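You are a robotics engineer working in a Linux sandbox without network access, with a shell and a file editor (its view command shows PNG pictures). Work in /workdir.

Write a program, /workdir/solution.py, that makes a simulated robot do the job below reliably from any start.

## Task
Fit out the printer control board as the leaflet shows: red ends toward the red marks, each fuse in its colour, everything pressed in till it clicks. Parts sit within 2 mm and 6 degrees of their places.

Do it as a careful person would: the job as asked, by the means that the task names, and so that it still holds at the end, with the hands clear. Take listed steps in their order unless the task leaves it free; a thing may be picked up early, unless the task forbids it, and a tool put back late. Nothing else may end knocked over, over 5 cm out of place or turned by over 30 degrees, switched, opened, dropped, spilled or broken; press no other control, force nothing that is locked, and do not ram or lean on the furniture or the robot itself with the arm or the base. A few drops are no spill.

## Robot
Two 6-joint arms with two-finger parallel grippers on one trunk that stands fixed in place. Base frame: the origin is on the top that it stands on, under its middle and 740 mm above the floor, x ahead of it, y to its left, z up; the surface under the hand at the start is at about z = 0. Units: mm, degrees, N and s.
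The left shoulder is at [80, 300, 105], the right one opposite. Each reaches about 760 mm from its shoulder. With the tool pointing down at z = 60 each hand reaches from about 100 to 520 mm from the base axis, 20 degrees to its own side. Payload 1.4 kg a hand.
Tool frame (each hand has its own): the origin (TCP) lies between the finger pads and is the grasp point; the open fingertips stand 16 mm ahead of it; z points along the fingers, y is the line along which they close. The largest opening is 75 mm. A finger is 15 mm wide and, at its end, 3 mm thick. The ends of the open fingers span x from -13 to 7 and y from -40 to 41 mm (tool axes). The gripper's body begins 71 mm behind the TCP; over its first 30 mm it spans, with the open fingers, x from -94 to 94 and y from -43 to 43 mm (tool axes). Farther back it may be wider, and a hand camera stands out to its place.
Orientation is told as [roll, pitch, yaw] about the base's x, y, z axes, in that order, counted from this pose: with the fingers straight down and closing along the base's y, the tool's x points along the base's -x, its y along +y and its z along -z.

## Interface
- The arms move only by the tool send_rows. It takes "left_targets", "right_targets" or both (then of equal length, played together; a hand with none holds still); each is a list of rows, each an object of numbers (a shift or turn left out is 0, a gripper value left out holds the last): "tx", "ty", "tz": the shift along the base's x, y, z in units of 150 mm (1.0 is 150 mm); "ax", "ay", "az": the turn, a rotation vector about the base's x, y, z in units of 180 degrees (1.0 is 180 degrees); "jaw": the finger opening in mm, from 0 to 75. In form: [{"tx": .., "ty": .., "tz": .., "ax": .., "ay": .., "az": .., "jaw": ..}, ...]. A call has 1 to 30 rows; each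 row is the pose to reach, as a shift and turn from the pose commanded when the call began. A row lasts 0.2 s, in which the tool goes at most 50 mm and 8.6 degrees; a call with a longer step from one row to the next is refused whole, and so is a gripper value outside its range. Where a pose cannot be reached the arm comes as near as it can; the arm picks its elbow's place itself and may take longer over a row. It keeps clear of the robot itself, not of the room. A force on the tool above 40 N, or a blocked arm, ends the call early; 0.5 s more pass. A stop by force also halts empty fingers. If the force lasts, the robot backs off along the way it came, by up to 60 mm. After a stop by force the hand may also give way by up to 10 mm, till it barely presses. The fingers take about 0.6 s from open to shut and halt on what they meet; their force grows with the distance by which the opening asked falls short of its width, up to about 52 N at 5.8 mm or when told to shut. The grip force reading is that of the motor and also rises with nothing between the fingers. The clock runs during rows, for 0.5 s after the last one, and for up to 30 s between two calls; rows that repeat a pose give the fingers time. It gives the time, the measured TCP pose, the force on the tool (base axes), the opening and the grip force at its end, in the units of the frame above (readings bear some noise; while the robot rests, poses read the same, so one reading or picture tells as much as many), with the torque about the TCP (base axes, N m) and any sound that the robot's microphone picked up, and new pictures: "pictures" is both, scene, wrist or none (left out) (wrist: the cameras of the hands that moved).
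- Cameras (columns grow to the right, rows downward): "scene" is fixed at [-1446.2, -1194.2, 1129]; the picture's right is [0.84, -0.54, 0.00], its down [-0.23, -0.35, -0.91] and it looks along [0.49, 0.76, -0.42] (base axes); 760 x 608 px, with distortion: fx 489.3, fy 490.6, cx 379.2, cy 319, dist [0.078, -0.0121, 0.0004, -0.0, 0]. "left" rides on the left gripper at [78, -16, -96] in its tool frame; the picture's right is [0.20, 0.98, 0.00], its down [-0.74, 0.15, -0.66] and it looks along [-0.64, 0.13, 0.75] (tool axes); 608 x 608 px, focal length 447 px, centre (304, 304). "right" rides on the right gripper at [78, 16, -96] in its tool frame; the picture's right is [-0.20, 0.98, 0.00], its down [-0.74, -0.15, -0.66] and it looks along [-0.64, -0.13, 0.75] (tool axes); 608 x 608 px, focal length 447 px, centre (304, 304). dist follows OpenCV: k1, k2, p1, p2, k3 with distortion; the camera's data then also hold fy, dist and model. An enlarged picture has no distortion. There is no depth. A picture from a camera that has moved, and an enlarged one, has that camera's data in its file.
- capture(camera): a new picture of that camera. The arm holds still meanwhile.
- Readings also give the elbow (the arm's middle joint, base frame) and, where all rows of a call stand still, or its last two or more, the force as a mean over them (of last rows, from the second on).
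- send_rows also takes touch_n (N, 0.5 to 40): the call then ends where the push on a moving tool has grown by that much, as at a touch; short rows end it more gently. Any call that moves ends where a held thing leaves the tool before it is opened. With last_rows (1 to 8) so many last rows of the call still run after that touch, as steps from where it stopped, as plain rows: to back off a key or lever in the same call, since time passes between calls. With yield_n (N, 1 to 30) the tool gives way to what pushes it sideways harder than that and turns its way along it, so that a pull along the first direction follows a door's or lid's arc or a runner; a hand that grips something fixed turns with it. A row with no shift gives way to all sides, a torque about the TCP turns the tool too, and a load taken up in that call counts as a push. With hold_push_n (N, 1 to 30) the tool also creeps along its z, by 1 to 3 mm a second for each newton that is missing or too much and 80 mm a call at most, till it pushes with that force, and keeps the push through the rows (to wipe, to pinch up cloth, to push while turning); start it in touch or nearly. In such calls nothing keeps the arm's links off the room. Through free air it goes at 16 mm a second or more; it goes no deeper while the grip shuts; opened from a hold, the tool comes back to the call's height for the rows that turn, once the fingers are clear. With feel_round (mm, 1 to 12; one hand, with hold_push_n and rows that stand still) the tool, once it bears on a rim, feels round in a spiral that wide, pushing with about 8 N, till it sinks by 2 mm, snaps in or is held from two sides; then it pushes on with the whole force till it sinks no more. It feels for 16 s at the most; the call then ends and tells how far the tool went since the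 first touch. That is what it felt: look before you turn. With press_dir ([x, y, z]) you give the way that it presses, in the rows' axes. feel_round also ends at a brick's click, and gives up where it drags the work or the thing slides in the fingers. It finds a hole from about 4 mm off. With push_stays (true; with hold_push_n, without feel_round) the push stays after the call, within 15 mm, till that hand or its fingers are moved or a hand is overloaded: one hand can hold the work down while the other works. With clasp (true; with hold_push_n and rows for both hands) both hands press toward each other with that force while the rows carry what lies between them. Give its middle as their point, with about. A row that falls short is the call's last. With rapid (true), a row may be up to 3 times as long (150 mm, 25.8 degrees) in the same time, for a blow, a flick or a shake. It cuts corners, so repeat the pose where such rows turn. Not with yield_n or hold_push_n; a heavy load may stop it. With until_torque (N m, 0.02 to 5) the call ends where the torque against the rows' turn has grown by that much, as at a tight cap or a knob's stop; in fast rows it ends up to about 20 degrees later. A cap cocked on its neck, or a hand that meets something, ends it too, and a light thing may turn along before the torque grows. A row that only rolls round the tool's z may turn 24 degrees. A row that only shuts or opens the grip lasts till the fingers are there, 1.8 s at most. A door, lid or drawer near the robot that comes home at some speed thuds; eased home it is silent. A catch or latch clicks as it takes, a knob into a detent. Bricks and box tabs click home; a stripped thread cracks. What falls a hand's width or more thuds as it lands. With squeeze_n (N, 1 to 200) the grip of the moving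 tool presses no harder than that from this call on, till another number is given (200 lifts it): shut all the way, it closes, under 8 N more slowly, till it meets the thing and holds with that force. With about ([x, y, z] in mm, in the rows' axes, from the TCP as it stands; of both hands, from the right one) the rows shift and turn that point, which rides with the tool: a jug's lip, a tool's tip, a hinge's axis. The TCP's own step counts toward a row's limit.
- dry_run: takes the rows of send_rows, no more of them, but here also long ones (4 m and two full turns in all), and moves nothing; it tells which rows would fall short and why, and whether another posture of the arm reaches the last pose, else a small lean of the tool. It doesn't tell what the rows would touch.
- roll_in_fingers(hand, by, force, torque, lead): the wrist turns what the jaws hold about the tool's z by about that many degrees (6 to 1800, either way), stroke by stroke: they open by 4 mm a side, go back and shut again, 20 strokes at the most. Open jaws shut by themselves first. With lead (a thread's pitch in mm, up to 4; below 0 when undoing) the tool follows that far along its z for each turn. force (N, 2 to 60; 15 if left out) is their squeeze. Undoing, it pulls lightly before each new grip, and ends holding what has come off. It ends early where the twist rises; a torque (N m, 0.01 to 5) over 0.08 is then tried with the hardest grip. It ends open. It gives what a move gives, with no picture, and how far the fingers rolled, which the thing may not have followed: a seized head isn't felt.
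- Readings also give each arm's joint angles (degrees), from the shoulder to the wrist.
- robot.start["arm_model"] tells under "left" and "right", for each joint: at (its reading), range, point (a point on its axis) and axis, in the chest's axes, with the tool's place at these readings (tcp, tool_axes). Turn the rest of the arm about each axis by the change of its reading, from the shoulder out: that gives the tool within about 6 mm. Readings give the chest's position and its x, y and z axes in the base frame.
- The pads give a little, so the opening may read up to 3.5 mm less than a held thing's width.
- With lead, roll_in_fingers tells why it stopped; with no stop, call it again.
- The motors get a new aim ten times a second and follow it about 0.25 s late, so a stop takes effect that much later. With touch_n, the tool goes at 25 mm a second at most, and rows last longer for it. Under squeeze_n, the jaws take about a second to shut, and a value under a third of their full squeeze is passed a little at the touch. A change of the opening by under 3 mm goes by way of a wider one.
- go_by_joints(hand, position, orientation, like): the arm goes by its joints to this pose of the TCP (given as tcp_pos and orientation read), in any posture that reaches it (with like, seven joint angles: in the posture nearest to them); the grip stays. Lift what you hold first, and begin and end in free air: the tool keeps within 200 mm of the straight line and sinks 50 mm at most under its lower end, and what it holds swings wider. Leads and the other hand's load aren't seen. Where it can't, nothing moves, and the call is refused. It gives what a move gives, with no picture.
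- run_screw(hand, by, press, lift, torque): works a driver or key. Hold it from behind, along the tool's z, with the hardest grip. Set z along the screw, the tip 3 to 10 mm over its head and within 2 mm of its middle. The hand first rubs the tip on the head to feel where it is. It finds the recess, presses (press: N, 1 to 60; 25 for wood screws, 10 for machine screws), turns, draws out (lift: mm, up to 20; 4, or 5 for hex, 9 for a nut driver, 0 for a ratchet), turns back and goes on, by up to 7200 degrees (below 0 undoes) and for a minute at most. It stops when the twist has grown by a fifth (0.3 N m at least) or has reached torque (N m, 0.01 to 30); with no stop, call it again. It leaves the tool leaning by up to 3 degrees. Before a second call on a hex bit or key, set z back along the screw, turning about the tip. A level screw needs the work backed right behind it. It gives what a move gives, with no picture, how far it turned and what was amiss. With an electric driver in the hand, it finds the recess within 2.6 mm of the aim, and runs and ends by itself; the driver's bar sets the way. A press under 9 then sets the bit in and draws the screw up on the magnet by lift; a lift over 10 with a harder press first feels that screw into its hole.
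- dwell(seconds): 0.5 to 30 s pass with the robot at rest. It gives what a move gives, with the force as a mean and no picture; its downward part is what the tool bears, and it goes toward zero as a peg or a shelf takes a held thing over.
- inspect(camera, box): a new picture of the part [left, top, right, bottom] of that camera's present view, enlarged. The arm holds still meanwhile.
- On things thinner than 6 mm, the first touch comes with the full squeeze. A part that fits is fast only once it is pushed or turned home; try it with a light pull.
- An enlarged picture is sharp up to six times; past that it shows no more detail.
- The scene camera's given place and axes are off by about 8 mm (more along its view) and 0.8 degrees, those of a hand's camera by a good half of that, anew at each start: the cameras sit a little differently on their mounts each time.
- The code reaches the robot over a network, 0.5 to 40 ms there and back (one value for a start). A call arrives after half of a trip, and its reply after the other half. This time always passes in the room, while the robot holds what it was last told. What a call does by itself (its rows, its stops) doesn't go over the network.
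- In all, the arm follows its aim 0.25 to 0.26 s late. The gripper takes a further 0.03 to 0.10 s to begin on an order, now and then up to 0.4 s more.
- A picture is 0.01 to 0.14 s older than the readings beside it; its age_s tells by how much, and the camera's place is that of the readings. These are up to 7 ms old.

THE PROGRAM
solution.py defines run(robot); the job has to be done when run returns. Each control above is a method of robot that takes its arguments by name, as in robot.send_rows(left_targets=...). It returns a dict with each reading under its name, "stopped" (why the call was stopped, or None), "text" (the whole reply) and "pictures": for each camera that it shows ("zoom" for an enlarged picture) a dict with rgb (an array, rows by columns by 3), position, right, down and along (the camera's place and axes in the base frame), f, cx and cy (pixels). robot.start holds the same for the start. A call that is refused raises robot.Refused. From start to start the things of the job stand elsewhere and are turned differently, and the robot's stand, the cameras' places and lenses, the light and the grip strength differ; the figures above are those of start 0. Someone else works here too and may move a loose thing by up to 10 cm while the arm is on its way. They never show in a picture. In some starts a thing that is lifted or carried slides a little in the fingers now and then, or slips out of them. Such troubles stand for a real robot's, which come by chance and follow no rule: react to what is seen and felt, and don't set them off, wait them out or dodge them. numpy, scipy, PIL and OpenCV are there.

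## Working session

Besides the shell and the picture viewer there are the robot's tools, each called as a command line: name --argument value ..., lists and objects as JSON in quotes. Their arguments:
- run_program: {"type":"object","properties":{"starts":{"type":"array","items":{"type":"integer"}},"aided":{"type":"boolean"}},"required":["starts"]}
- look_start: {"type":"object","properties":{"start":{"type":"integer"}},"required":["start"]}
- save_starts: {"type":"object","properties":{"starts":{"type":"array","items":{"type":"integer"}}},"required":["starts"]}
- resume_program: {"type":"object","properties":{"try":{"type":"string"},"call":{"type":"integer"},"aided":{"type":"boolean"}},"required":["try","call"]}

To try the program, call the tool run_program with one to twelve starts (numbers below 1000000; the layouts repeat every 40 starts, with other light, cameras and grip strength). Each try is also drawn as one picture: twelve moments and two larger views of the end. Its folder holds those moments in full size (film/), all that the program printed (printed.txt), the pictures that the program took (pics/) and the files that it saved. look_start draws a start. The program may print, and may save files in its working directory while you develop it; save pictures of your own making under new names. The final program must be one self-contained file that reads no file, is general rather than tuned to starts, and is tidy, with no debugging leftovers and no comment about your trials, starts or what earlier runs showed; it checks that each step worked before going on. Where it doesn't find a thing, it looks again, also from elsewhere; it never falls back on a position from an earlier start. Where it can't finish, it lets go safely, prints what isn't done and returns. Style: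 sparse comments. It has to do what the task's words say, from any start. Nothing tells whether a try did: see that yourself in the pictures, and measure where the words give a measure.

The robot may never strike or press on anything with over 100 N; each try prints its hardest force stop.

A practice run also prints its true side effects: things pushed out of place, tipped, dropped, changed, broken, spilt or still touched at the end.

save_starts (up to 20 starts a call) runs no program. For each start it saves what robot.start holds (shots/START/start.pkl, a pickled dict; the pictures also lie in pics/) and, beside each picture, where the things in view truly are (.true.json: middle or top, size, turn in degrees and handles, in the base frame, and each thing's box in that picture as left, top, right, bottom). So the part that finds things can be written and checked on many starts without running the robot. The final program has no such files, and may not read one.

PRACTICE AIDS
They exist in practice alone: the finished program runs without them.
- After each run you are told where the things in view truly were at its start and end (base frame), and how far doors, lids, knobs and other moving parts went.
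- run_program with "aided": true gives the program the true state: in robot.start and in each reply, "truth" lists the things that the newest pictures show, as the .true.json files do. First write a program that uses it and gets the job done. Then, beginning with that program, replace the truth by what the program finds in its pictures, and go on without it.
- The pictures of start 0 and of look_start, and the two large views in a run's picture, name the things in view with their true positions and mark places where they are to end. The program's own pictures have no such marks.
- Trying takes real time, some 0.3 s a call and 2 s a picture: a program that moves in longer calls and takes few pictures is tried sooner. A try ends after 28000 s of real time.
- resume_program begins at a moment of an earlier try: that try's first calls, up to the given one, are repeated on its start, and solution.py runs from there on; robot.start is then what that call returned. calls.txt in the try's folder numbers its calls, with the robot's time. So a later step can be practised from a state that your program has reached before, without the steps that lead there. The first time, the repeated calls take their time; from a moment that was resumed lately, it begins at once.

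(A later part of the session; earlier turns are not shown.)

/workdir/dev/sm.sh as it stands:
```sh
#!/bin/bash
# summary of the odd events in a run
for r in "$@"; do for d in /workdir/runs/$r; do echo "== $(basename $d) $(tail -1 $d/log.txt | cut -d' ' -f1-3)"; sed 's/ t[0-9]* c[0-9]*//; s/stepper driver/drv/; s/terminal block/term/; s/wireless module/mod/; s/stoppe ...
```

run_program --starts '[236,239,209,214,221,231,238,234,212,206,204,224]'

```text
start 236: the program ran to its end; ended at 790 s after 588 calls; force stops 0; side effects: none; picture: runs/044_start236/film.png
truly, at the start (base frame, mm): control board middle [411.0, 65.0, 25.0], turned -115.0 degrees; stepper driver middle [380.0, 426.0, 17.0], turned -131.0 degrees; stepper driver middle [444.0, 401.0, 17.0], turned -16.0 degrees; stepper driver middle [443.0, 275.0, 18.0], turned 135.0 degrees; red fuse middle [244.0, -370.0, 8.0], turned 67.0 degrees; blue fuse middle [168.0, -399.0, 2.0], turned -169.0 degrees; terminal block middle [212.0, 53.0, 12.0], turned -117.0 degrees; terminal block middle [482.0, -133.0, 12.0], turned 162.0 degrees; wireless module middle [392.0, -355.0, 14.0], turned 41.0 degrees; fan bridge middle [443.0, -234.0, 25.0], turned -154.0 degrees; driver tray middle [348.0, 355.0, 7.0], turned -90.0 degrees; fuse tray middle [326.0, -232.0, 7.0], turned -85.0 degrees; control board leaflet middle [618.0, 60.0, 133.0], turned -90.0 degrees; label feeder middle [319.0, -660.0, 38.0], turned -90.0 degrees; shipping label middle [286.0, -660.0, 75.0], turned -90.0 degrees; cable clip packet middle [148.0, -625.0, 13.0], turned -86.0 degrees
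truly, at the end (base frame, mm): control board middle [411.0, 65.0, 25.0], turned -115.0 degrees; stepper driver middle [403.0, -4.0, 53.0], turned -115.0 degrees; stepper driver middle [431.0, 56.0, 53.0], turned -115.0 degrees; stepper driver middle [445.0, 85.0, 53.0], turned -116.0 degrees; stepper driver middle [459.0, 115.0, 53.0], turned -116.0 degrees; stepper driver middle [417.0, 26.0, 53.0], turned -116.0 degrees; red fuse middle [420.0, 147.0, 52.0], turned -115.0 degrees; blue fuse middle [407.0, 118.0, 52.0], turned 64.0 degrees; terminal block middle [387.0, 85.0, 52.0], turned -116.0 degrees; terminal block middle [371.0, 50.0, 52.0], turned 64.0 degrees; wireless module middle [356.0, 9.0, 48.0], turned -115.0 degrees; fan bridge middle [431.0, 56.0, 62.0], turned -115.0 degrees; driver tray middle [348.0, 355.0, 7.0], turned -90.0 degrees; fuse tray middle [326.0, -232.0, 7.0], turned -85.0 degrees; shipping label middle [286.0, -660.0, 75.0], turned -90.0 degrees; cable clip packet middle [148.0, -625.0, 13.0], turned -86.0 degrees
truly, parts that move: white carton left wall turns from 90 (shut) to 0 (open) degrees: 2 at the start, 2 to 2 on the way, 2 at the end; white carton left bottom flap turns from 90 (shut) to 0 (open) degrees: 0 at the start, 0 to 0 on the way, 0 at the end; white carton left top flap turns from 90 (shut) to 0 (open) degrees: 0 at the start, 0 to 0 on the way, 0 at the end
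All parts are fitted.

start 239: the program ran to its end; ended at 857 s after 583 calls; force stops 0; side effects: none; picture: runs/044_start239/film.png
truly, at the start (base frame, mm): control board middle [318.0, 159.0, 25.0], turned -93.0 degrees; stepper driver middle [204.0, 188.0, 11.0], turned -175.0 degrees; terminal block middle [381.0, -345.0, 12.0], turned -116.0 degrees; terminal block middle [177.0, 65.0, 12.0], turned 38.0 degrees; fan bridge middle [342.0, -87.0, 25.0], turned 94.0 degrees; fuse tray middle [335.0, -148.0, 7.0], turned -87.0 degrees; driver tray middle [333.0, 493.0, 7.0], turned -96.0 degrees; control board leaflet middle [622.0, 201.0, 133.0], turned -90.0 degrees; label feeder middle [319.0, -560.0, 38.0], turned -90.0 degrees; shipping label middle [286.0, -560.0, 75.0], turned -90.0 degrees; cable clip packet middle [148.0, -525.0, 13.0], turned -86.0 degrees; printed house middle [148.0, -620.0, 20.0], turned -96.0 degrees; printed pulley middle [48.0, -530.0, 13.0], turned -90.0 degrees
truly, at the end (base frame, mm): control board middle [382.0, 145.0, 25.0], turned -94.0 degrees; stepper driver middle [399.0, 78.0, 53.0], turned -94.0 degrees; stepper driver middle [402.0, 110.0, 53.0], turned -94.0 degrees; stepper driver middle [406.0, 176.0, 53.0], turned -94.0 degrees; terminal block middle [350.0, 116.0, 52.0], turned 86.0 degrees; terminal block middle [353.0, 155.0, 52.0], turned -94.0 degrees; wireless module middle [351.0, 73.0, 48.0], turned -94.0 degrees; fan bridge middle [404.0, 143.0, 62.0], turned 86.0 degrees; shipping label middle [286.0, -560.0, 75.0], turned -90.0 degrees; cable clip packet middle [148.0, -525.0, 13.0], turned -86.0 degrees; label feeder middle [319.0, -560.0, 38.0], turned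 -90.0 degrees; driver tray middle [333.0, 493.0, 7.0], turned -96.0 degrees; printed pulley middle [48.0, -530.0, 13.0], turned -90.0 degrees; printed house middle [148.0, -620.0, 20.0], turned -96.0 degrees; printed cube middle [48.0, -620.0, 18.0], turned -82.0 degrees; fuse tray middle [335.0, -148.0, 7.0], turned -87.0 degrees
truly, parts that move: white carton left top flap turns from 90 (shut) to 0 (open) degrees: 0 at the start, 0 to 0 on the way, 0 at the end; white carton left wall turns from 90 (shut) to 0 (open) degrees: 2 at the start, 2 to 2 on the way, 2 at the end; white carton front top flap turns from 90 (shut) to 0 (open) degrees: 0 at the start, 0 to 0 on the way, 0 at the end
All parts are fitted.

start 209: the program ran to its end; ended at 1972 s after 1145 calls; force stops 0; side effects: none; picture: runs/044_start209/film.png
truly, at the start (base frame, mm): control board middle [303.0, -39.0, 25.0], turned 70.0 degrees; stepper driver middle [445.0, 75.0, 11.0], turned -176.0 degrees; stepper driver middle [245.0, 295.0, 8.0], turned -179.0 degrees; stepper driver middle [372.0, 170.0, 17.0], turned 29.0 degrees; stepper driver middle [459.0, 208.0, 18.0], turned 87.0 degrees; stepper driver middle [471.0, 8.0, 11.0], turned 87.0 degrees; red fuse middle [471.0, -105.0, 2.0], turned -50.0 degrees; blue fuse middle [420.0, 5.0, 2.0], turned -86.0 degrees; terminal block middle [228.0, -187.0, 12.0], turned -151.0 degrees; terminal block middle [163.0, -243.0, 12.0], turned 60.0 degrees; wireless module middle [89.0, -453.0, 7.0], turned 121.0 degrees; fan bridge middle [434.0, -430.0, 25.0], turned 121.0 degrees; driver tray middle [362.0, 270.0, 7.0], turned -90.0 degrees; fuse tray middle [366.0, -350.0, 7.0], turned -88.0 degrees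; control board leaflet middle [621.0, -22.0, 133.0], turned -90.0 degrees
truly, at the end (base frame, mm): control board middle [303.0, -39.0, 25.0], turned 70.0 degrees; stepper driver middle [445.0, 75.0, 11.0], turned -176.0 degrees; stepper driver middle [245.0, 295.0, 8.0], turned -179.0 degrees; stepper driver middle [305.0, 31.0, 53.0], turned 70.0 degrees; stepper driver middle [458.0, 208.0, 17.0], turned 87.0 degrees; stepper driver middle [471.0, 8.0, 11.0], turned 87.0 degrees; red fuse middle [219.0, 49.0, 2.0], turned -179.0 degrees; blue fuse middle [313.0, -91.0, 51.0], turned -110.0 degrees; terminal block middle [329.0, -56.0, 52.0], turned -110.0 degrees; terminal block middle [342.0, -20.0, 52.0], turned -110.0 degrees; wireless module middle [353.0, 22.0, 49.0], turned 70.0 degrees; fan bridge middle [434.0, -430.0, 25.0], turned 121.0 degrees; fuse tray middle [366.0, -350.0, 7.0], turned -88.0 degrees; driver tray middle [362.0, 270.0, 7.0], turned -90.0 degrees; cable clip packet middle [148.0, -725.0, 13.0], turned -86.0 degrees; cloth tray middle [388.0, 675.0, 13.0], turned -90.0 degrees
Not fitted: stepper driver, stepper driver, stepper driver, stepper driver, red fuse, fan bridge

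start 214: the program ran to its end; ended at 861 s after 622 calls; force stops 0; side effects: none; picture: runs/044_start214/film.png
truly, at the start (base frame, mm): control board middle [282.0, 35.0, 25.0], turned 4.0 degrees; stepper driver middle [566.0, 245.0, 11.0], turned 111.0 degrees; stepper driver middle [398.0, 149.0, 11.0], turned -107.0 degrees; stepper driver middle [418.0, 197.0, 7.0], turned 103.0 degrees; terminal block middle [368.0, -60.0, 12.0], turned 172.0 degrees; wireless module middle [281.0, -415.0, 13.0], turned -1.0 degrees; fan bridge middle [446.0, -301.0, 25.0], turned -20.0 degrees; fuse tray middle [298.0, -285.0, 7.0], turned -90.0 degrees; driver tray middle [292.0, 302.0, 7.0], turned -89.0 degrees; control board leaflet middle [572.0, -9.0, 133.0], turned -88.0 degrees; label feeder middle [269.0, -710.0, 38.0], turned -90.0 degrees; shipping label middle [236.0, -710.0, 75.0], turned -90.0 degrees
truly, at the end (base frame, mm): control board middle [282.0, 35.0, 25.0], turned 4.0 degrees; stepper driver middle [281.0, 57.0, 53.0], turned 4.0 degrees; stepper driver middle [314.0, 59.0, 53.0], turned 4.0 degrees; stepper driver middle [248.0, 55.0, 53.0], turned 4.0 degrees; stepper driver middle [347.0, 61.0, 53.0], turned 4.0 degrees; terminal block middle [315.0, 7.0, 52.0], turned -176.0 degrees; terminal block middle [276.0, 5.0, 52.0], turned -176.0 degrees; wireless module middle [358.0, 14.0, 48.0], turned 4.0 degrees; fan bridge middle [281.0, 57.0, 62.0], turned 4.0 degrees; driver tray middle [292.0, 302.0, 7.0], turned -89.0 degrees; fuse tray middle [296.0, -291.0, 7.0], turned -91.0 degrees; shipping label middle [236.0, -710.0, 75.0], turned -90.0 degrees; label feeder middle [269.0, -710.0, 38.0], turned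 -90.0 degrees; cable clip packet middle [98.0, -675.0, 13.0], turned -86.0 degrees; printed pulley middle [-2.0, -680.0, 13.0], turned -90.0 degrees; cloth tray middle [338.0, 725.0, 13.0], turned -90.0 degrees
truly, parts that move: white carton left wall turns from 90 (shut) to 0 (open) degrees: 2 at the start, 2 to 2 on the way, 2 at the end; white carton left top flap turns from 90 (shut) to 0 (open) degrees: 0 at the start, 0 to 0 on the way, 0 at the end; white carton front top flap turns from 90 (shut) to 0 (open) degrees: 0 at the start, 0 to 0 on the way, 0 at the end
All parts are fitted.

start 221: the program ran to its end; ended at 875 s after 615 calls; force stops 0; side effects: none; picture: runs/044_start221/film.png
truly, at the start (base frame, mm): control board middle [314.0, 69.0, 25.0], turned 164.0 degrees; stepper driver middle [392.0, 287.0, 17.0], turned -82.0 degrees; fan bridge middle [311.0, -234.0, 28.0], turned 86.0 degrees; driver tray middle [320.0, 407.0, 7.0], turned -92.0 degrees; control board leaflet middle [561.0, 186.0, 133.0], turned -88.0 degrees; fuse tray middle [257.0, -216.0, 7.0], turned -100.0 degrees; label feeder middle [269.0, -610.0, 38.0], turned -90.0 degrees; shipping label middle [236.0, -610.0, 75.0], turned -90.0 degrees; cable clip packet middle [98.0, -575.0, 13.0], turned -86.0 degrees
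truly, at the end (base frame, mm): control board middle [314.0, 69.0, 25.0], turned 164.0 degrees; stepper driver middle [340.0, 39.0, 53.0], turned 164.0 degrees; stepper driver middle [372.0, 30.0, 53.0], turned 164.0 degrees; stepper driver middle [276.0, 57.0, 53.0], turned 164.0 degrees; stepper driver middle [308.0, 48.0, 53.0], turned 164.0 degrees; stepper driver middle [245.0, 66.0, 53.0], turned 164.0 degrees; red fuse middle [396.0, 73.0, 51.0], turned 164.0 degrees; blue fuse middle [366.0, 83.0, 51.0], turned -15.0 degrees; terminal block middle [293.0, 106.0, 52.0], turned 164.0 degrees; terminal block middle [330.0, 96.0, 52.0], turned -16.0 degrees; wireless module middle [250.0, 114.0, 48.0], turned 164.0 degrees; fan bridge middle [308.0, 48.0, 62.0], turned 164.0 degrees; driver tray middle [320.0, 408.0, 7.0], turned -92.0 degrees; shipping label middle [236.0, -610.0, 75.0], turned -90.0 degrees; label feeder middle [269.0, -610.0, 38.0], turned -90.0 degrees; cable clip packet middle [98.0, -575.0, 13.0], turned -86.0 degrees
truly, parts that move: white carton left top flap turns from 90 (shut) to 0 (open) degrees: 0 at the start, 0 to 0 on the way, 0 at the end; white carton left wall turns from 90 (shut) to 0 (open) degrees: 2 at the start, 2 to 2 on the way, 2 at the end
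All parts are fitted.

start 231: the program ran to its end; ended at 686 s after 505 calls; force stops 0; side effects: none; picture: runs/044_start231/film.png
truly, at the start (base frame, mm): control board middle [233.0, 57.0, 25.0], turned -142.0 degrees; stepper driver middle [417.0, 241.0, 17.0], turned -48.0 degrees; stepper driver middle [416.0, 421.0, 17.0], turned -73.0 degrees; stepper driver middle [354.0, 302.0, 17.0], turned -133.0 degrees; red fuse middle [430.0, 35.0, 2.0], turned -56.0 degrees; blue fuse middle [242.0, -199.0, 12.0], turned 177.0 degrees; terminal block middle [165.0, -83.0, 12.0], turned 30.0 degrees; terminal block middle [356.0, -138.0, 18.0], turned -91.0 degrees; wireless module middle [477.0, -124.0, 7.0], turned 33.0 degrees; fan bridge middle [471.0, -197.0, 25.0], turned 4.0 degrees; driver tray middle [356.0, 370.0, 7.0], turned -93.0 degrees; fuse tray middle [345.0, -227.0, 7.0], turned -89.0 degrees; control board leaflet middle [618.0, 72.0, 133.0], turned -93.0 degrees; label feeder middle [319.0, -660.0, 38.0], turned -90.0 degrees; shipping label middle [286.0, -660.0, 75.0], turned -90.0 degrees; cable clip packet middle [148.0, -625.0, 13.0], turned -86.0 degrees
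truly, at the end (base frame, mm): control board middle [234.0, 58.0, 25.0], turned -142.0 degrees; stepper driver middle [299.0, 80.0, 53.0], turned -142.0 degrees; stepper driver middle [221.0, 20.0, 53.0], turned -143.0 degrees; stepper driver middle [247.0, 40.0, 53.0], turned -142.0 degrees; stepper driver middle [273.0, 60.0, 53.0], turned -142.0 degrees; stepper driver middle [195.0, 0.0, 53.0], turned -142.0 degrees; red fuse middle [279.0, 127.0, 51.0], turned 39.0 degrees; blue fuse middle [254.0, 107.0, 51.0], turned 37.0 degrees; terminal block middle [222.0, 86.0, 52.0], turned -142.0 degrees; terminal block middle [191.0, 62.0, 52.0], turned -142.0 degrees; wireless module middle [159.0, 33.0, 49.0], turned -142.0 degrees; fan bridge middle [247.0, 40.0, 62.0], turned 38.0 degrees; driver tray middle [356.0, 370.0, 7.0], turned -93.0 degrees; shipping label middle [286.0, -660.0, 75.0], turned -90.0 degrees; cable clip packet middle [148.0, -625.0, 13.0], turned -86.0 degrees; fuse tray middle [345.0, -227.0, 7.0], turned -89.0 degrees
All parts are fitted.

start 238: the program ran to its end; ended at 1087 s after 725 calls; force stops 0; side effects: none; picture: runs/044_start238/film.png
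truly, at the start (base frame, mm): control board middle [185.0, 53.0, 25.0], turned 9.0 degrees; stepper driver middle [557.0, 340.0, 11.0], turned 112.0 degrees; stepper driver middle [372.0, 322.0, 17.0], turned -88.0 degrees; stepper driver middle [417.0, 194.0, 11.0], turned 151.0 degrees; blue fuse middle [501.0, -247.0, 2.0], turned 91.0 degrees; fan bridge middle [468.0, -304.0, 25.0], turned -176.0 degrees; driver tray middle [348.0, 355.0, 7.0], turned -90.0 degrees; fuse tray middle [348.0, -235.0, 7.0], turned -90.0 degrees; control board leaflet middle [626.0, 29.0, 133.0], turned -89.0 degrees; label feeder middle [319.0, -660.0, 38.0], turned -90.0 degrees; shipping label middle [286.0, -660.0, 75.0], turned -90.0 degrees; cable clip packet middle [148.0, -625.0, 13.0], turned -86.0 degrees
truly, at the end (base frame, mm): control board middle [178.0, 53.0, 25.0], turned 11.0 degrees; stepper driver middle [239.0, 87.0, 53.0], turned 11.0 degrees; stepper driver middle [207.0, 80.0, 53.0], turned 10.0 degrees; stepper driver middle [174.0, 74.0, 53.0], turned 10.0 degrees; red fuse middle [106.0, 13.0, 51.0], turned -170.0 degrees; blue fuse middle [284.0, -37.0, 10.0], turned -46.0 degrees; terminal block middle [214.0, 29.0, 52.0], turned 11.0 degrees; terminal block middle [176.0, 22.0, 52.0], turned -169.0 degrees; wireless module middle [256.0, 41.0, 49.0], turned 10.0 degrees; fan bridge middle [174.0, 74.0, 62.0], turned -170.0 degrees; driver tray middle [348.0, 355.0, 7.0], turned -90.0 degrees; shipping label middle [286.0, -660.0, 75.0], turned -90.0 degrees; cable clip packet middle [148.0, -625.0, 13.0], turned -86.0 degrees; fuse tray middle [348.0, -235.0, 7.0], turned -90.0 degrees; label feeder middle [319.0, -660.0, 38.0], turned -90.0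 degrees; printed pulley middle [48.0, -630.0, 13.0], turned -90.0 degrees
truly, parts that move: white carton left wall turns from 90 (shut) to 0 (open) degrees: 2 at the start, 2 to 2 on the way, 2 at the end
Not fitted: blue fuse

start 234: the program ran to its end; ended at 848 s after 581 calls; force stops 0; side effects: none; picture: runs/044_start234/film.png
truly, at the start (base frame, mm): control board middle [222.0, 145.0, 25.0], turned -7.0 degrees; stepper driver middle [576.0, 357.0, 11.0], turned -10.0 degrees; stepper driver middle [398.0, 222.0, 11.0], turned 2.0 degrees; stepper driver middle [386.0, 146.0, 11.0], turned 166.0 degrees; red fuse middle [53.0, -145.0, 2.0], turned -25.0 degrees; terminal block middle [376.0, 70.0, 12.0], turned -123.0 degrees; terminal block middle [152.0, -10.0, 12.0], turned -135.0 degrees; wireless module middle [79.0, -40.0, 7.0], turned -150.0 degrees; fan bridge middle [415.0, -202.0, 25.0], turned -152.0 degrees; fuse tray middle [298.0, -185.0, 7.0], turned -90.0 degrees; driver tray middle [268.0, 456.0, 7.0], turned -97.0 degrees; control board leaflet middle [568.0, 110.0, 133.0], turned -90.0 degrees; label feeder middle [269.0, -610.0, 38.0], turned -90.0 degrees; shipping label middle [236.0, -610.0, 75.0], turned -90.0 degrees; cable clip packet middle [98.0, -575.0, 13.0], turned -86.0 degrees
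truly, at the end (base frame, mm): control board middle [222.0, 144.0, 25.0], turned -6.0 degrees; stepper driver middle [290.0, 158.0, 53.0], turned -6.0 degrees; blue fuse middle [173.0, 123.0, 51.0], turned 174.0 degrees; terminal block middle [249.0, 111.0, 52.0], turned -6.0 degrees; terminal block middle [211.0, 115.0, 52.0], turned -5.0 degrees; wireless module middle [292.0, 110.0, 48.0], turned -6.0 degrees; fan bridge middle [224.0, 166.0, 62.0], turned 173.0 degrees; driver tray middle [268.0, 456.0, 7.0], turned -97.0 degrees; shipping label middle [236.0, -610.0, 75.0], turned -90.0 degrees; label feeder middle [269.0, -610.0, 38.0], turned -90.0 degrees; cable clip packet middle [98.0, -575.0, 13.0], turned -86.0 degrees; fuse tray middle [298.0, -185.0, 7.0], turned -90.0 degrees; printed pulley middle [-2.0, -580.0, 13.0], turned -90.0 degrees; printed house middle [98.0, -670.0, 20.0], turned -96.0 degrees; printed cube middle [-2.0, -670.0, 18.0], turned -82.0 degrees
truly, parts that move: white carton left top flap turns from 90 (shut) to 0 (open) degrees: 0 at the start, 0 to 0 on the way, 0 at the end; white carton left wall turns from 90 (shut) to 0 (open) degrees: 2 at the start, 2 to 2 on the way, 2 at the end
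All parts are fitted.

start 212: the program ran to its end; ended at 763 s after 504 calls; force stops 0; side effects: none; picture: runs/044_start212/film.png
truly, at the start (base frame, mm): control board middle [241.0, -19.0, 25.0], turned -24.0 degrees; stepper driver middle [292.0, 386.0, 17.0], turned 139.0 degrees; stepper driver middle [364.0, 197.0, 17.0], turned -117.0 degrees; stepper driver middle [299.0, 117.0, 11.0], turned 163.0 degrees; stepper driver middle [502.0, 344.0, 11.0], turned 49.0 degrees; stepper driver middle [326.0, 347.0, 17.0], turned -64.0 degrees; red fuse middle [348.0, -236.0, 8.0], turned -21.0 degrees; blue fuse middle [426.0, -280.0, 2.0], turned 59.0 degrees; terminal block middle [225.0, -311.0, 18.0], turned 41.0 degrees; terminal block middle [106.0, -478.0, 12.0], turned 95.0 degrees; wireless module middle [339.0, -280.0, 13.0], turned 42.0 degrees; fan bridge middle [380.0, -383.0, 25.0], turned -25.0 degrees; fuse tray middle [298.0, -285.0, 7.0], turned -90.0 degrees; driver tray middle [278.0, 306.0, 7.0], turned -94.0 degrees; control board leaflet middle [527.0, -27.0, 133.0], turned -91.0 degrees; label feeder middle [269.0, -710.0, 38.0], turned -90.0 degrees
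truly, at the end (base frame, mm): control board middle [241.0, -19.0, 25.0], turned -24.0 degrees; stepper driver middle [310.0, -26.0, 53.0], turned -24.0 degrees; stepper driver middle [190.0, 28.0, 53.0], turned -25.0 degrees; stepper driver middle [220.0, 15.0, 53.0], turned -24.0 degrees; stepper driver middle [280.0, -13.0, 53.0], turned -24.0 degrees; red fuse middle [159.0, -12.0, 51.0], turned 156.0 degrees; blue fuse middle [188.0, -24.0, 51.0], turned -25.0 degrees; terminal block middle [222.0, -43.0, 52.0], turned -25.0 degrees; terminal block middle [257.0, -59.0, 52.0], turned -24.0 degrees; wireless module middle [298.0, -73.0, 48.0], turned -24.0 degrees; fan bridge middle [250.0, 1.0, 62.0], turned -24.0 degrees; driver tray middle [278.0, 306.0, 7.0], turned -94.0 degrees; fuse tray middle [298.0, -285.0, 7.0], turned -90.0 degrees; shipping label middle [236.0, -710.0, 75.0], turned -90.0 degrees; label feeder middle [269.0, -710.0, 38.0], turned -90.0 degrees; cable clip packet middle [98.0, -675.0, 13.0], turned -86.0 degrees
All parts are fitted.

start 206: the program ran to its end; ended at 711 s after 528 calls; force stops 0; side effects: none; picture: runs/044_start206/film.png
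truly, at the start (base frame, mm): control board middle [239.0, 141.0, 25.0], turned -174.0 degrees; stepper driver middle [554.0, 564.0, 11.0], turned 36.0 degrees; blue fuse middle [359.0, -266.0, 8.0], turned -150.0 degrees; terminal block middle [111.0, -123.0, 12.0], turned -121.0 degrees; wireless module middle [378.0, -346.0, 7.0], turned -140.0 degrees; fan bridge middle [447.0, 144.0, 22.0], turned 87.0 degrees; driver tray middle [348.0, 455.0, 7.0], turned -90.0 degrees; fuse tray middle [348.0, -135.0, 7.0], turned -90.0 degrees; control board leaflet middle [629.0, 179.0, 133.0], turned -92.0 degrees; label feeder middle [319.0, -560.0, 38.0], turned -90.0 degrees; shipping label middle [286.0, -560.0, 75.0], turned -90.0 degrees; cable clip packet middle [148.0, -525.0, 13.0], turned -86.0 degrees; printed house middle [148.0, -620.0, 20.0], turned -96.0 degrees; printed pulley middle [48.0, -530.0, 13.0], turned -90.0 degrees
truly, at the end (base frame, mm): control board middle [241.0, 138.0, 25.0], turned -176.0 degrees; stepper driver middle [210.0, 114.0, 53.0], turned -176.0 degrees; stepper driver middle [177.0, 111.0, 53.0], turned -176.0 degrees; red fuse middle [317.0, 172.0, 51.0], turned -176.0 degrees; blue fuse middle [285.0, 169.0, 51.0], turned -175.0 degrees; terminal block middle [247.0, 169.0, 52.0], turned 4.0 degrees; terminal block middle [208.0, 166.0, 52.0], turned 5.0 degrees; wireless module middle [165.0, 159.0, 48.0], turned -176.0 degrees; fan bridge middle [243.0, 116.0, 62.0], turned -176.0 degrees; shipping label middle [286.0, -560.0, 75.0], turned -90.0 degrees; cable clip packet middle [148.0, -525.0, 13.0], turned -86.0 degrees; label feeder middle [319.0, -560.0, 38.0], turned -90.0 degrees; driver tray middle [348.0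, 455.0, 7.0], turned -90.0 degrees; printed pulley middle [48.0, -530.0, 13.0], turned -90.0 degrees; printed house middle [148.0, -620.0, 20.0], turned -96.0 degrees; printed cube middle [48.0, -620.0, 18.0], turned -82.0 degrees
truly, parts that move: white carton left top flap turns from 90 (shut) to 0 (open) degrees: 0 at the start, 0 to 0 on the way, 0 at the end; white carton left wall turns from 90 (shut) to 0 (open) degrees: 2 at the start, 2 to 2 on the way, 2 at the end; white carton left bottom flap turns from 90 (shut) to 0 (open) degrees: 0 at the start, 0 to 0 on the way, 0 at the end
All parts are fitted.

start 204: the program ran to its end; ended at 778 s after 564 calls; force stops 0; side effects: none; picture: runs/044_start204/film.png
truly, at the start (base frame, mm): control board middle [283.0, 160.0, 25.0], turned -14.0 degrees; stepper driver middle [442.0, 370.0, 17.0], turned 88.0 degrees; stepper driver middle [433.0, 268.0, 11.0], turned -110.0 degrees; stepper driver middle [459.0, 197.0, 11.0], turned -102.0 degrees; stepper driver middle [614.0, 422.0, 11.0], turned -130.0 degrees; blue fuse middle [447.0, 129.0, 2.0], turned -96.0 degrees; terminal block middle [363.0, 28.0, 12.0], turned -104.0 degrees; wireless module middle [186.0, -84.0, 11.0], turned -111.0 degrees; fan bridge middle [364.0, -172.0, 28.0], turned -91.0 degrees; fuse tray middle [314.0, -171.0, 7.0], turned -91.0 degrees; driver tray middle [348.0, 455.0, 7.0], turned -90.0 degrees; control board leaflet middle [624.0, 172.0, 133.0], turned -89.0 degrees; label feeder middle [319.0, -560.0, 38.0], turned -90.0 degrees; shipping label middle [286.0, -560.0, 75.0], turned -90.0 degrees; cable clip packet middle [148.0, -525.0, 13.0], turned -86.0 degrees; printed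 house middle [148.0, -620.0, 20.0], turned -96.0 degrees
truly, at the end (base frame, mm): control board middle [283.0, 160.0, 25.0], turned -14.0 degrees; stepper driver middle [352.0, 165.0, 53.0], turned -15.0 degrees; blue fuse middle [231.0, 146.0, 51.0], turned -14.0 degrees; terminal block middle [267.0, 133.0, 52.0], turned -15.0 degrees; terminal block middle [305.0, 123.0, 52.0], turned 165.0 degrees; wireless module middle [348.0, 117.0, 48.0], turned -15.0 degrees; fan bridge middle [288.0, 181.0, 62.0], turned -14.0 degrees; shipping label middle [286.0, -560.0, 75.0], turned -90.0 degrees; cable clip packet middle [148.0, -525.0, 13.0], turned -86.0 degrees; label feeder middle [319.0, -560.0, 38.0], turned -90.0 degrees; driver tray middle [348.0, 455.0, 7.0], turned -90.0 degrees; printed pulley middle [48.0, -530.0, 13.0], turned -90.0 degrees; printed house middle [148.0, -620.0, 20.0], turned -96.0 degrees; fuse tray middle [314.0, -171.0, 7.0], turned -91.0 degrees; printed cube middle [48.0, -620.0, 18.0], turned -82.0 degrees; white carton left top flap middle [224.0, -765.0, 9.0], turned to 0.0 degrees (shut 90.0, open 0.0)
truly, parts that move: white carton left top flap turns from 90 (shut) to 0 (open) degrees: 0 at the start, 0 to 0 on the way, 0 at the end; white carton left wall turns from 90 (shut) to 0 (open) degrees: 2 at the start, 2 to 2 on the way, 2 at the end; white carton left bottom flap turns from 90 (shut) to 0 (open) degrees: 0 at the start, 0 to 0 on the way, 0 at the end; white carton front top flap turns from 90 (shut) to 0 (open) degrees: 0 at the start, 0 to 0 on the way, 0 at the end
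All parts are fitted.

start 224: the program ran to its end; ended at 766 s after 544 calls; force stops 0; side effects: none; picture: runs/044_start224/film.png
truly, at the start (base frame, mm): control board middle [214.0, 120.0, 25.0], turned 172.0 degrees; stepper driver middle [368.0, 159.0, 11.0], turned 150.0 degrees; stepper driver middle [245.0, 13.0, 11.0], turned 47.0 degrees; stepper driver middle [393.0, 357.0, 17.0], turned -28.0 degrees; blue fuse middle [466.0, -209.0, 10.0], turned -175.0 degrees; terminal block middle [196.0, -119.0, 12.0], turned 133.0 degrees; wireless module middle [324.0, -309.0, 13.0], turned 73.0 degrees; fan bridge middle [375.0, -95.0, 25.0], turned 107.0 degrees; fuse tray middle [348.0, -235.0, 7.0], turned -90.0 degrees; driver tray middle [339.0, 388.0, 7.0], turned -90.0 degrees; control board leaflet middle [612.0, 124.0, 133.0], turned -91.0 degrees; label feeder middle [319.0, -660.0, 38.0], turned -90.0 degrees; shipping label middle [286.0, -660.0, 75.0], turned -90.0 degrees; cable clip packet middle [148.0, -625.0, 13.0], turned -86.0 degrees
truly, at the end (base frame, mm): control board middle [214.0, 119.0, 25.0], turned 172.0 degrees; stepper driver middle [244.0, 93.0, 53.0], turned 172.0 degrees; stepper driver middle [211.0, 98.0, 53.0], turned 173.0 degrees; stepper driver middle [179.0, 102.0, 53.0], turned 172.0 degrees; stepper driver middle [277.0, 89.0, 53.0], turned 172.0 degrees; stepper driver middle [146.0, 106.0, 53.0], turned 173.0 degrees; red fuse middle [295.0, 136.0, 52.0], turned 172.0 degrees; blue fuse middle [263.0, 140.0, 51.0], turned -7.0 degrees; terminal block middle [187.0, 153.0, 52.0], turned 172.0 degrees; terminal block middle [226.0, 148.0, 52.0], turned 173.0 degrees;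 wireless module middle [144.0, 155.0, 48.0], turned 172.0 degrees; fan bridge middle [211.0, 98.0, 62.0], turned -8.0 degrees; driver tray middle [339.0, 388.0, 7.0], turned -90.0 degrees; shipping label middle [286.0, -660.0, 75.0], turned -90.0 degrees; fuse tray middle [347.0, -235.0, 7.0], turned -90.0 degrees; cable clip packet middle [148.0, -625.0, 13.0], turned -86.0 degrees
truly, parts that move: white carton left wall turns from 90 (shut) to 0 (open) degrees: 2 at the start, 2 to 2 on the way, 2 at the end
All parts are fitted.
```

```bash
cd /workdir && N=45 W=150 dev/sm.sh '044_start209' '044_start238' '044_start239'; grep -E "calibrated|rough| view " runs/044_start209/log.txt | cut -c1-220
```

```text
== 044_start209 1144 t1968 c303
195 SETBACK the fingers didn't get round the part (l: 
303 SETBACK the drv doesn't go in 
364 SETBACK the drv doesn't go in 
388 SETBACK the fingers didn't get round the part (l: 
447 DRAG drv [450.5 67.1 11.1] left [-0. -0.5 -0.9] 25.02 [18.4 15.4 0. ]
455 SETBACK the fingers didn't get down to the drv (l: 
476 DRAG drv [447.2 68.2 11.1] left [-0. -0.5 -0.9] 24.93 [18.4 15.4 0. ]
486 SETBACK the fingers didn't get down to the drv (l: 
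508 DRAG drv [451. 85.5 11.1] left [-0. -0.5 -0.9] 24.82 [22.6 8.2 0. ]
516 SETBACK the fingers didn't get down to the drv (l: 
546 DRAG drv [442.7 68.1 11.1] left [-0. -0.5 -0.9] 24.83 [ 4.2 23.6 0. ]
554 SETBACK the fingers didn't get down to the drv (l: 
580 DRAG drv [450.6 84.9 11.1] left [-0. -0.5 -0.9] 24.80 [ 4.2 23.6 0. ]
589 SETBACK the fingers didn't get down to the drv (l: 
618 DRAG drv [455.8 79.8 11.1] left [-0. -0.5 -0.9] 24.91 [18.4 15.4 0. ]
625 SETBACK the fingers didn't get down to the drv (l: 
651 DRAG drv [451.4 86.2 11.1] left [-0. -0.5 -0.9] 24.84 [ 4.2 23.6 0. ]
660 SETBACK the fingers didn't get down to the drv (l: 
686 DRAG drv [450.9 85.4 11.1] left [-0. -0.5 -0.9] 24.76 [22.6 8.2 0. ]
696 SETBACK the fingers didn't get down to the drv (l: 
706 SETBACK the fingers didn't get round the part (l: 
794 SETBACK the other hand didn't get the red fuse 
828 SETBACK the other hand didn't get the red fuse 
840 SETBACK the other hand didn't get the red fuse 
870 SETBACK the other hand didn't get the red fuse 
882 SETBACK the other hand didn't get the red fuse 
916 SETBACK the other hand didn't get the red fuse 
928 SETBACK the other hand didn't get the red fuse 
969 SETBACK the board is no longer where it was 
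1033 SETBACK the mod is no longer as it was 
1084 SETBACK no way to take the fan bridge 
1093 SETBACK no way to take the fan bridge 
1101 SETBACK no way to take the fan bridge 
1110 SETBACK no way to take the fan bridge 
1118 SETBACK no way to take the fan bridge 
1127 SETBACK no way to take the fan bridge 
1135 SETBACK no way to take the fan bridge 
1144 SETBACK no way to take the fan bridge 
== 044_start238 724 t1082 c150
186 ! () l:it sank and bears again, or is held from two sides; the commanded pose is now the measured one
196 SETBACK the board is no longer where it was 
374 SETBACK the fingers missed the blue fuse 
429 SETBACK the seat is out of reach with this grip 
443 SETBACK the other hand didn't get the blue fuse 
455 SETBACK the other hand didn't get the blue fuse 
476 SETBACK the other hand didn't get the blue fuse 
488 SETBACK the other hand didn't get the blue fuse 
502 SETBACK the other hand didn't get the blue fuse 
523 SETBACK the other hand didn't get the blue fuse 
585 SETBACK the seat is out of reach with this grip 
== 044_start239 582 t852 c115
46 t63 c19 rough board [323.5 -37.2] 66.98 leaflet [529. -9.]
51 t96 c22 view left [ 23.2 -1. 102.6 58.8 52. 105. ] [318.6 -50.8 -17.2] 67.31 0.80
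53 t102 c23 view left [ 60.4 29.6 61.2 82.2 102.1 -0.3] [310.5 -61.3 -11.6] 65.75 0.92
55 t107 c24 view left [ 53.7 -17.9 133.2 23. 95.8 111.5] [322. -48.4 -4.4] 67.25 0.83
58 t116 c26 view left [ 71. 15.1 89.3 65.7 116.4 -111.3] [299.3 -47. -15.4] 66.36 0.87
61 t125 c27 view left [ 50.8 14.8 82.7 68.6 91.4 110.6] [317.4 -44.7 -12.1] 66.04 0.92
64 t133 c28 view right [ 7.7 -1.1 105. 69.3 48.5 100.3] [304.4 -32.1 3.4] 71.19 0.86
67 t142 c30 view right [ 67.7 -2.2 95.8 75. 115.7 -99.9] [297.7 -36. -2.9] 71.81 0.82
70 t151 c31 view right [ 44.9 -39. 132.5 44.4 89.9 104.9] [301.8 -33.2 1.1] 72.01 0.80
72 t156 c32 view right [37.8 15.8 81.6 74. 79. -6.4] [301.3 -33.2 1. ] 71.96 0.93
74 t161 c34 view right [ 48.7 8.4 90.9 71.4 100.5 107.8] [299.3 -35.1 0.6] 72.02 0.93
76 t169 c35 view right [ 43.3 -21.7 113.7 60. 89.2 -106.5] [299.7 -33.3 0.3] 71.91 0.87
76 t169 c37 calibrated [309.6 -43.3] 69.65 [ 5.4 1.4 13.6 4.1 7.1 1.6 0.2 1.4 0.5 1.1 0.4] [-0.6 0.9 -4.9 5.7 0.2 2.9 0.7 0.8 0.3] [-1. 0.2 -0.3 0.3 1.3 1.3 -0. 0. -0.4]
81 t184 c39 view left [ 66.2 -19.5 140. 17.7 103.5 -107.2] [309.4 -57.7 4.7] 70.71 0.87
84 t194 c40 view left [ 25. -4.2 110. 52.1 52.3 103.6] [309. -50.2 -0.6] 69.72 0.86
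86 t200 c42 view left [ 63.7 29.1 65.1 77.6 102.3 -0.4] [309.7 -46.7 2.1] 69.51 0.91
88 t206 c44 view left [ 57.3 -20. 138.3 18.6 97.6 110.9] [321.8 -49.5 6.9] 69.70 0.83
92 t222 c46 view left [ 53.2 12.9 88.5 63.1 91.7 109.6] [311.8 -39.5 0.8] 69.40 0.93
95 t229 c48 view right [ 7.4 -4.4 108.6 69.8 47. 112.3] [308.6 -41.5 -0.7] 69.62 0.85
98 t239 c50 view right [ 71.3 -4.4 97.9 76.1 114.9 -98.3] [309.5 -42.9 -0.2] 69.75 0.80
101 t248 c51 view right [ 48.8 -42.6 133.8 46.7 90.6 105.8] [310.4 -42.8 0.7] 69.46 0.77
103 t253 c53 view right [38.5 12.2 86.2 72.7 77.6 7.1] [309.5 -42.8 0. ] 69.71 0.92
105 t258 c54 view right [ 46.3 -25.2 115.9 61. 88.8 -106. ] [309.3 -42. 0.3] 69.70 0.87
107 t266 c55 view right [ 51.1 5.2 94.5 71.1 99.4 108. ] [309. -43.6 0.5] 69.72 0.95
107 t266 c56 calibrated [310.7 -43.6] 69.66 [ 9.1 1.7 2.3 13.6 11.9 2. 0.2 1.3 0.3 0.7 0.8] [-1.5 0.2 -3.6 5.2 -0.6 2.6 0.2 0.4 0.7] [-1.1 0.2 -0.2 0.3 1.4 1.4 0. 0.1 -0.5]
112 t278 c57 view left [ 66.2 -17.9 138.1 17.7 103.6 -107.7] [308.4 -51.9 -0.2] 70.22 0.90
115 t287 c59 view left [ 26.7 -3.1 108.2 52.1 53.3 104.7] [311.2 -44.1 -1.8] 69.81 0.84
117 t293 c60 view left [ 64.3 29.8 64.1 77.8 103. -0.5] [312.5 -43.3 1.4] 69.65 0.90
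119 t298 c61 view left [ 58.5 -18.3 136.6 18.6 98.5 111.3] [323.7 -41.8 4.1] 69.88 0.82
123 t310 c64 view left [ 74.9 15.3 92.5 61.8 117.3 -111.3] [305.9 -36.3 -2. ] 69.67 0.87
126 t321 c66 view right [ 7.1 -3.8 108.1 70.1 46.8 111.7] [309.9 -42.9 -1.4] 69.46 0.86
129 t331 c68 view right [ 70.9 -4.6 98.1 75.9 114.7 -99. ] [310.5 -43.3 0.1] 69.72 0.81
132 t340 c69 view right [ 47.7 -42.6 133.8 46.6 89.6 104.8] [312. -43.6 1. ] 69.34 0.78
134 t344 c70 view right [38.2 12.5 85.9 72.9 77.4 6.5] [310. -43.8 -0.2] 69.73 0.92
136 t350 c72 view right [ 45.7 -25. 115.8 61. 88.4 -106.7] [310.5 -43.5 0.1] 69.59 0.85
138 t357 c73 view right [ 50.7 5.2 94.4 71. 99.2 107.4] [309.8 -44.1 0.2] 69.77 0.95
138 t357 c74 calibrated [309.6 -43.4] 69.65 [12.2 5.7 4.8 11.5 6.8 1.5 0.2 1.7 0.3 0.4 0.8] [-1. 0.3 -3.2 4.6 -0.2 2. -0. 1. 0. ] [-1. 0.2 -0.2 0.3 1.4 1.5 0. 0.1 -0.5]
```

```bash
cd /workdir; wc -l src/*.py; cat src/d_kin.py
```

```text
    80 src/a_geom.py
   239 src/b_fit.py
    54 src/c_parts.py
    99 src/d_kin.py
   216 src/e_arm.py
   236 src/f_find.py
   175 src/g_grip.py
   121 src/h_world.py
   281 src/i_plan.py
   633 src/j_job.py
  2134 total


# ---------------------------------------------------------------- arm and gripper

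LOW = np.array([-148.0, -88, 2, -88, 2, -118])
HIGH = np.array([173.0, 118, 175, 88, 178, 118])
PLAY = np.array([0.06, 0.15, 0.06, 0.2, 0.27, 0.3])  # how far each joint trails its command
AHEAD = np.array([[0.0, 0, 1], [0, 1, 0], [-1, 0, 0]])
UPPER, FORE, WRIST, HAND = 264.0, np.array([245.05, 0, 60.05]), 74.0, np.array([166.3, 0, -44.0])
# Cross-sections of a finger in tool axes: z, least and greatest x, inner and outer face.
FINGER = np.array([[16, -5, 4.4, 0, 1.2], [14.5, -7.6, 6.1, 0, 2.5], [-10.4, -29.4, 5.2, 0.55, 7.6],
                   [-25, -38.9, 5.6, 1.8, 13.3], [-45, -43.5, 4.9, 3, 22.3], [-54, -63, 5, 3.5, 25],
                   [-62, -95, 5, 3.5, 26]])


def spin(axis, degrees):
    a = np.radians(degrees)
    R = np.zeros(np.shape(a) + (3, 3))
    i, j = (axis + 1) % 3, (axis + 2) % 3
    R[..., axis, axis] = 1
    R[..., i, i] = R[..., j, j] = np.cos(a)
    R[..., j, i], R[..., i, j] = np.sin(a), -np.sin(a)
    return R


def links(side, q):
    """Tool poses and the places of shoulder, elbow and both wrist joints, for rows of joint angles."""
    q = np.moveaxis(np.asarray(q, float), -1, 0)
    base = spin(2, -side * q[0])
    shoulder = np.array([60.0, 300.0 * side, 105.1]) + base @ (20 * X)
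    elbow = shoulder + base @ spin(1, q[1]) @ (UPPER * Z)
    wrist = elbow + base @ spin(1, q[1] + q[2] - 90) @ FORE
    R = base @ spin(1, q[1] + q[2] + q[3] - 90)
    knuckle = wrist + R @ (WRIST * X)
    R = R @ spin(2, side * (q[4] - 90)) @ spin(0, -side * q[5])
    return pose(R @ AHEAD, knuckle + R @ HAND), np.stack([shoulder, elbow, wrist, knuckle], -2)


def outreach(q):
    """How far the wrist lies ahead of the first joint's axis. Near that axis the arm loses its way."""
    upper, fore, wrist = np.radians(np.cumsum(np.moveaxis(q, -1, 0)[1:4], 0))
    return 20 + UPPER * np.sin(upper) + FORE[0] * np.sin(fore) - FORE[2] * np.cos(fore) + WRIST * np.sin(wrist)


def joints(side, T):
    """Joint angles for tool poses."""
    R = T[..., :3, :3] @ AHEAD.T
    w = T[..., :3, 3] - R @ HAND - [60.0, 300.0 * side, 105.1]
    turn = np.degrees(np.arctan2(w[..., 1], w[..., 0]))
    M = spin(2, -turn) @ R
    pitch = np.arctan2(-M[..., 2, 0], M[..., 0, 0])
    r = np.hypot(w[..., 0], w[..., 1]) - 20 - WRIST * np.cos(pitch)
    z = w[..., 2] + WRIST * np.sin(pitch)
    fore = np.linalg.norm(FORE)
    stretch = (r * r + z * z - UPPER ** 2 - fore ** 2) / (2 * UPPER * fore)
    bend = np.arccos(np.clip(stretch, -1, 1))
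    q2 = np.degrees(np.arctan2(r, z) - np.arctan2(fore * np.sin(bend), UPPER + fore * np.cos(bend)))
    q3 = np.degrees(bend + np.arctan2(FORE[2], FORE[0]))
    return np.stack([-side * turn, q2, q3, np.degrees(pitch) + 90 - q2 - q3,
                     90 + side * np.degrees(np.arcsin(np.clip(M[..., 1, 0], -1, 1))),
                     -side * np.degrees(np.arctan2(-M[..., 1, 2], M[..., 1, 1]))], -1)


def finger_outlines(pic, tool, opening, sections=FINGER):
    """Convex outlines in the picture that together cover both fingers of a tool posed in the camera."""
    outlines = []
    for s in SIDES:
        corners = [[[x, s * (opening / 2 + y), z] for x in (x0, x1) for y in (inner, outer)]
                   for z, x0, x1, inner, outer in sections]
        uv = pic.project(apply(tool, corners)).astype(np.float32)
        outlines += [cv2.convexHull(uv[k:k + 2].reshape(-1, 2))[:, 0] for k in range(len(uv) - 1)]
    return outlines


def find_mount(pics, mount, opening):
    """The camera's true pose in the tool frame, from the outline of the dark, open fingers."""
    light = cv2.GaussianBlur(np.max([p.rgb.max(2) for p in pics], 0).astype(np.float32), (0, 0), 0.7)
    level = cv2.threshold(light.astype(np.uint8), 0, 1, cv2.THRESH_OTSU)[0]
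    dark = cv2.morphologyEx((light < 0.85 * level).astype(np.uint8), cv2.MORPH_OPEN, np.ones((3, 3)))
    edge = np.vstack([c[:, 0] for c in cv2.findContours(dark, cv2.RETR_LIST, cv2.CHAIN_APPROX_NONE)[0]])
    edge = edge[(edge[:, 1] > 150) & (edge[:, 1] < 380) & (edge[:, 0] > 8) & (edge[:, 0] < 600)][::2]
    slope = np.dstack([cv2.Sobel(light, cv2.CV_32F, 1, 0), cv2.Sobel(light, cv2.CV_32F, 0, 1)])
    across, ts = unit(slope[edge[:, 1], edge[:, 0]]), np.arange(-3, 3.1, 0.25)
    w = np.linalg.norm(sample(slope, edge[:, None] + ts[:, None] * across[:, None]), axis=2) ** 4 + 1e-9
    edge = edge + across * (w @ ts / w.sum(1))[:, None]

    def misfit(shift, points=edge):
        outside = []
        for outline in finger_outlines(pics[0], inv(shifted(mount, shift)), opening, FINGER[:5]):
            normal = unit(np.roll(outline, -1, 0) - outline)[:, ::-1] * [1, -1]
            outside.append((points @ normal.T - (outline * normal).sum(1)).max(1))
        return np.min(outside, 0)

    shift = min(np.array(list(itertools.product(range(-15, 16, 5), range(-8, 9, 4), range(-18, 19, 6))), float),
                key=lambda t: np.minimum(np.abs(misfit(t, edge[::5])), 8).sum())
    for scale in (5, 2, 0.7):
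        shift = least_squares(misfit, shift, loss="cauchy", f_scale=scale,
                              jac=lambda t: np.array([misfit(t + 0.02 * e) - misfit(t) for e in np.eye(3)]).T / 0.02).x
    return shifted(mount, shift)
```

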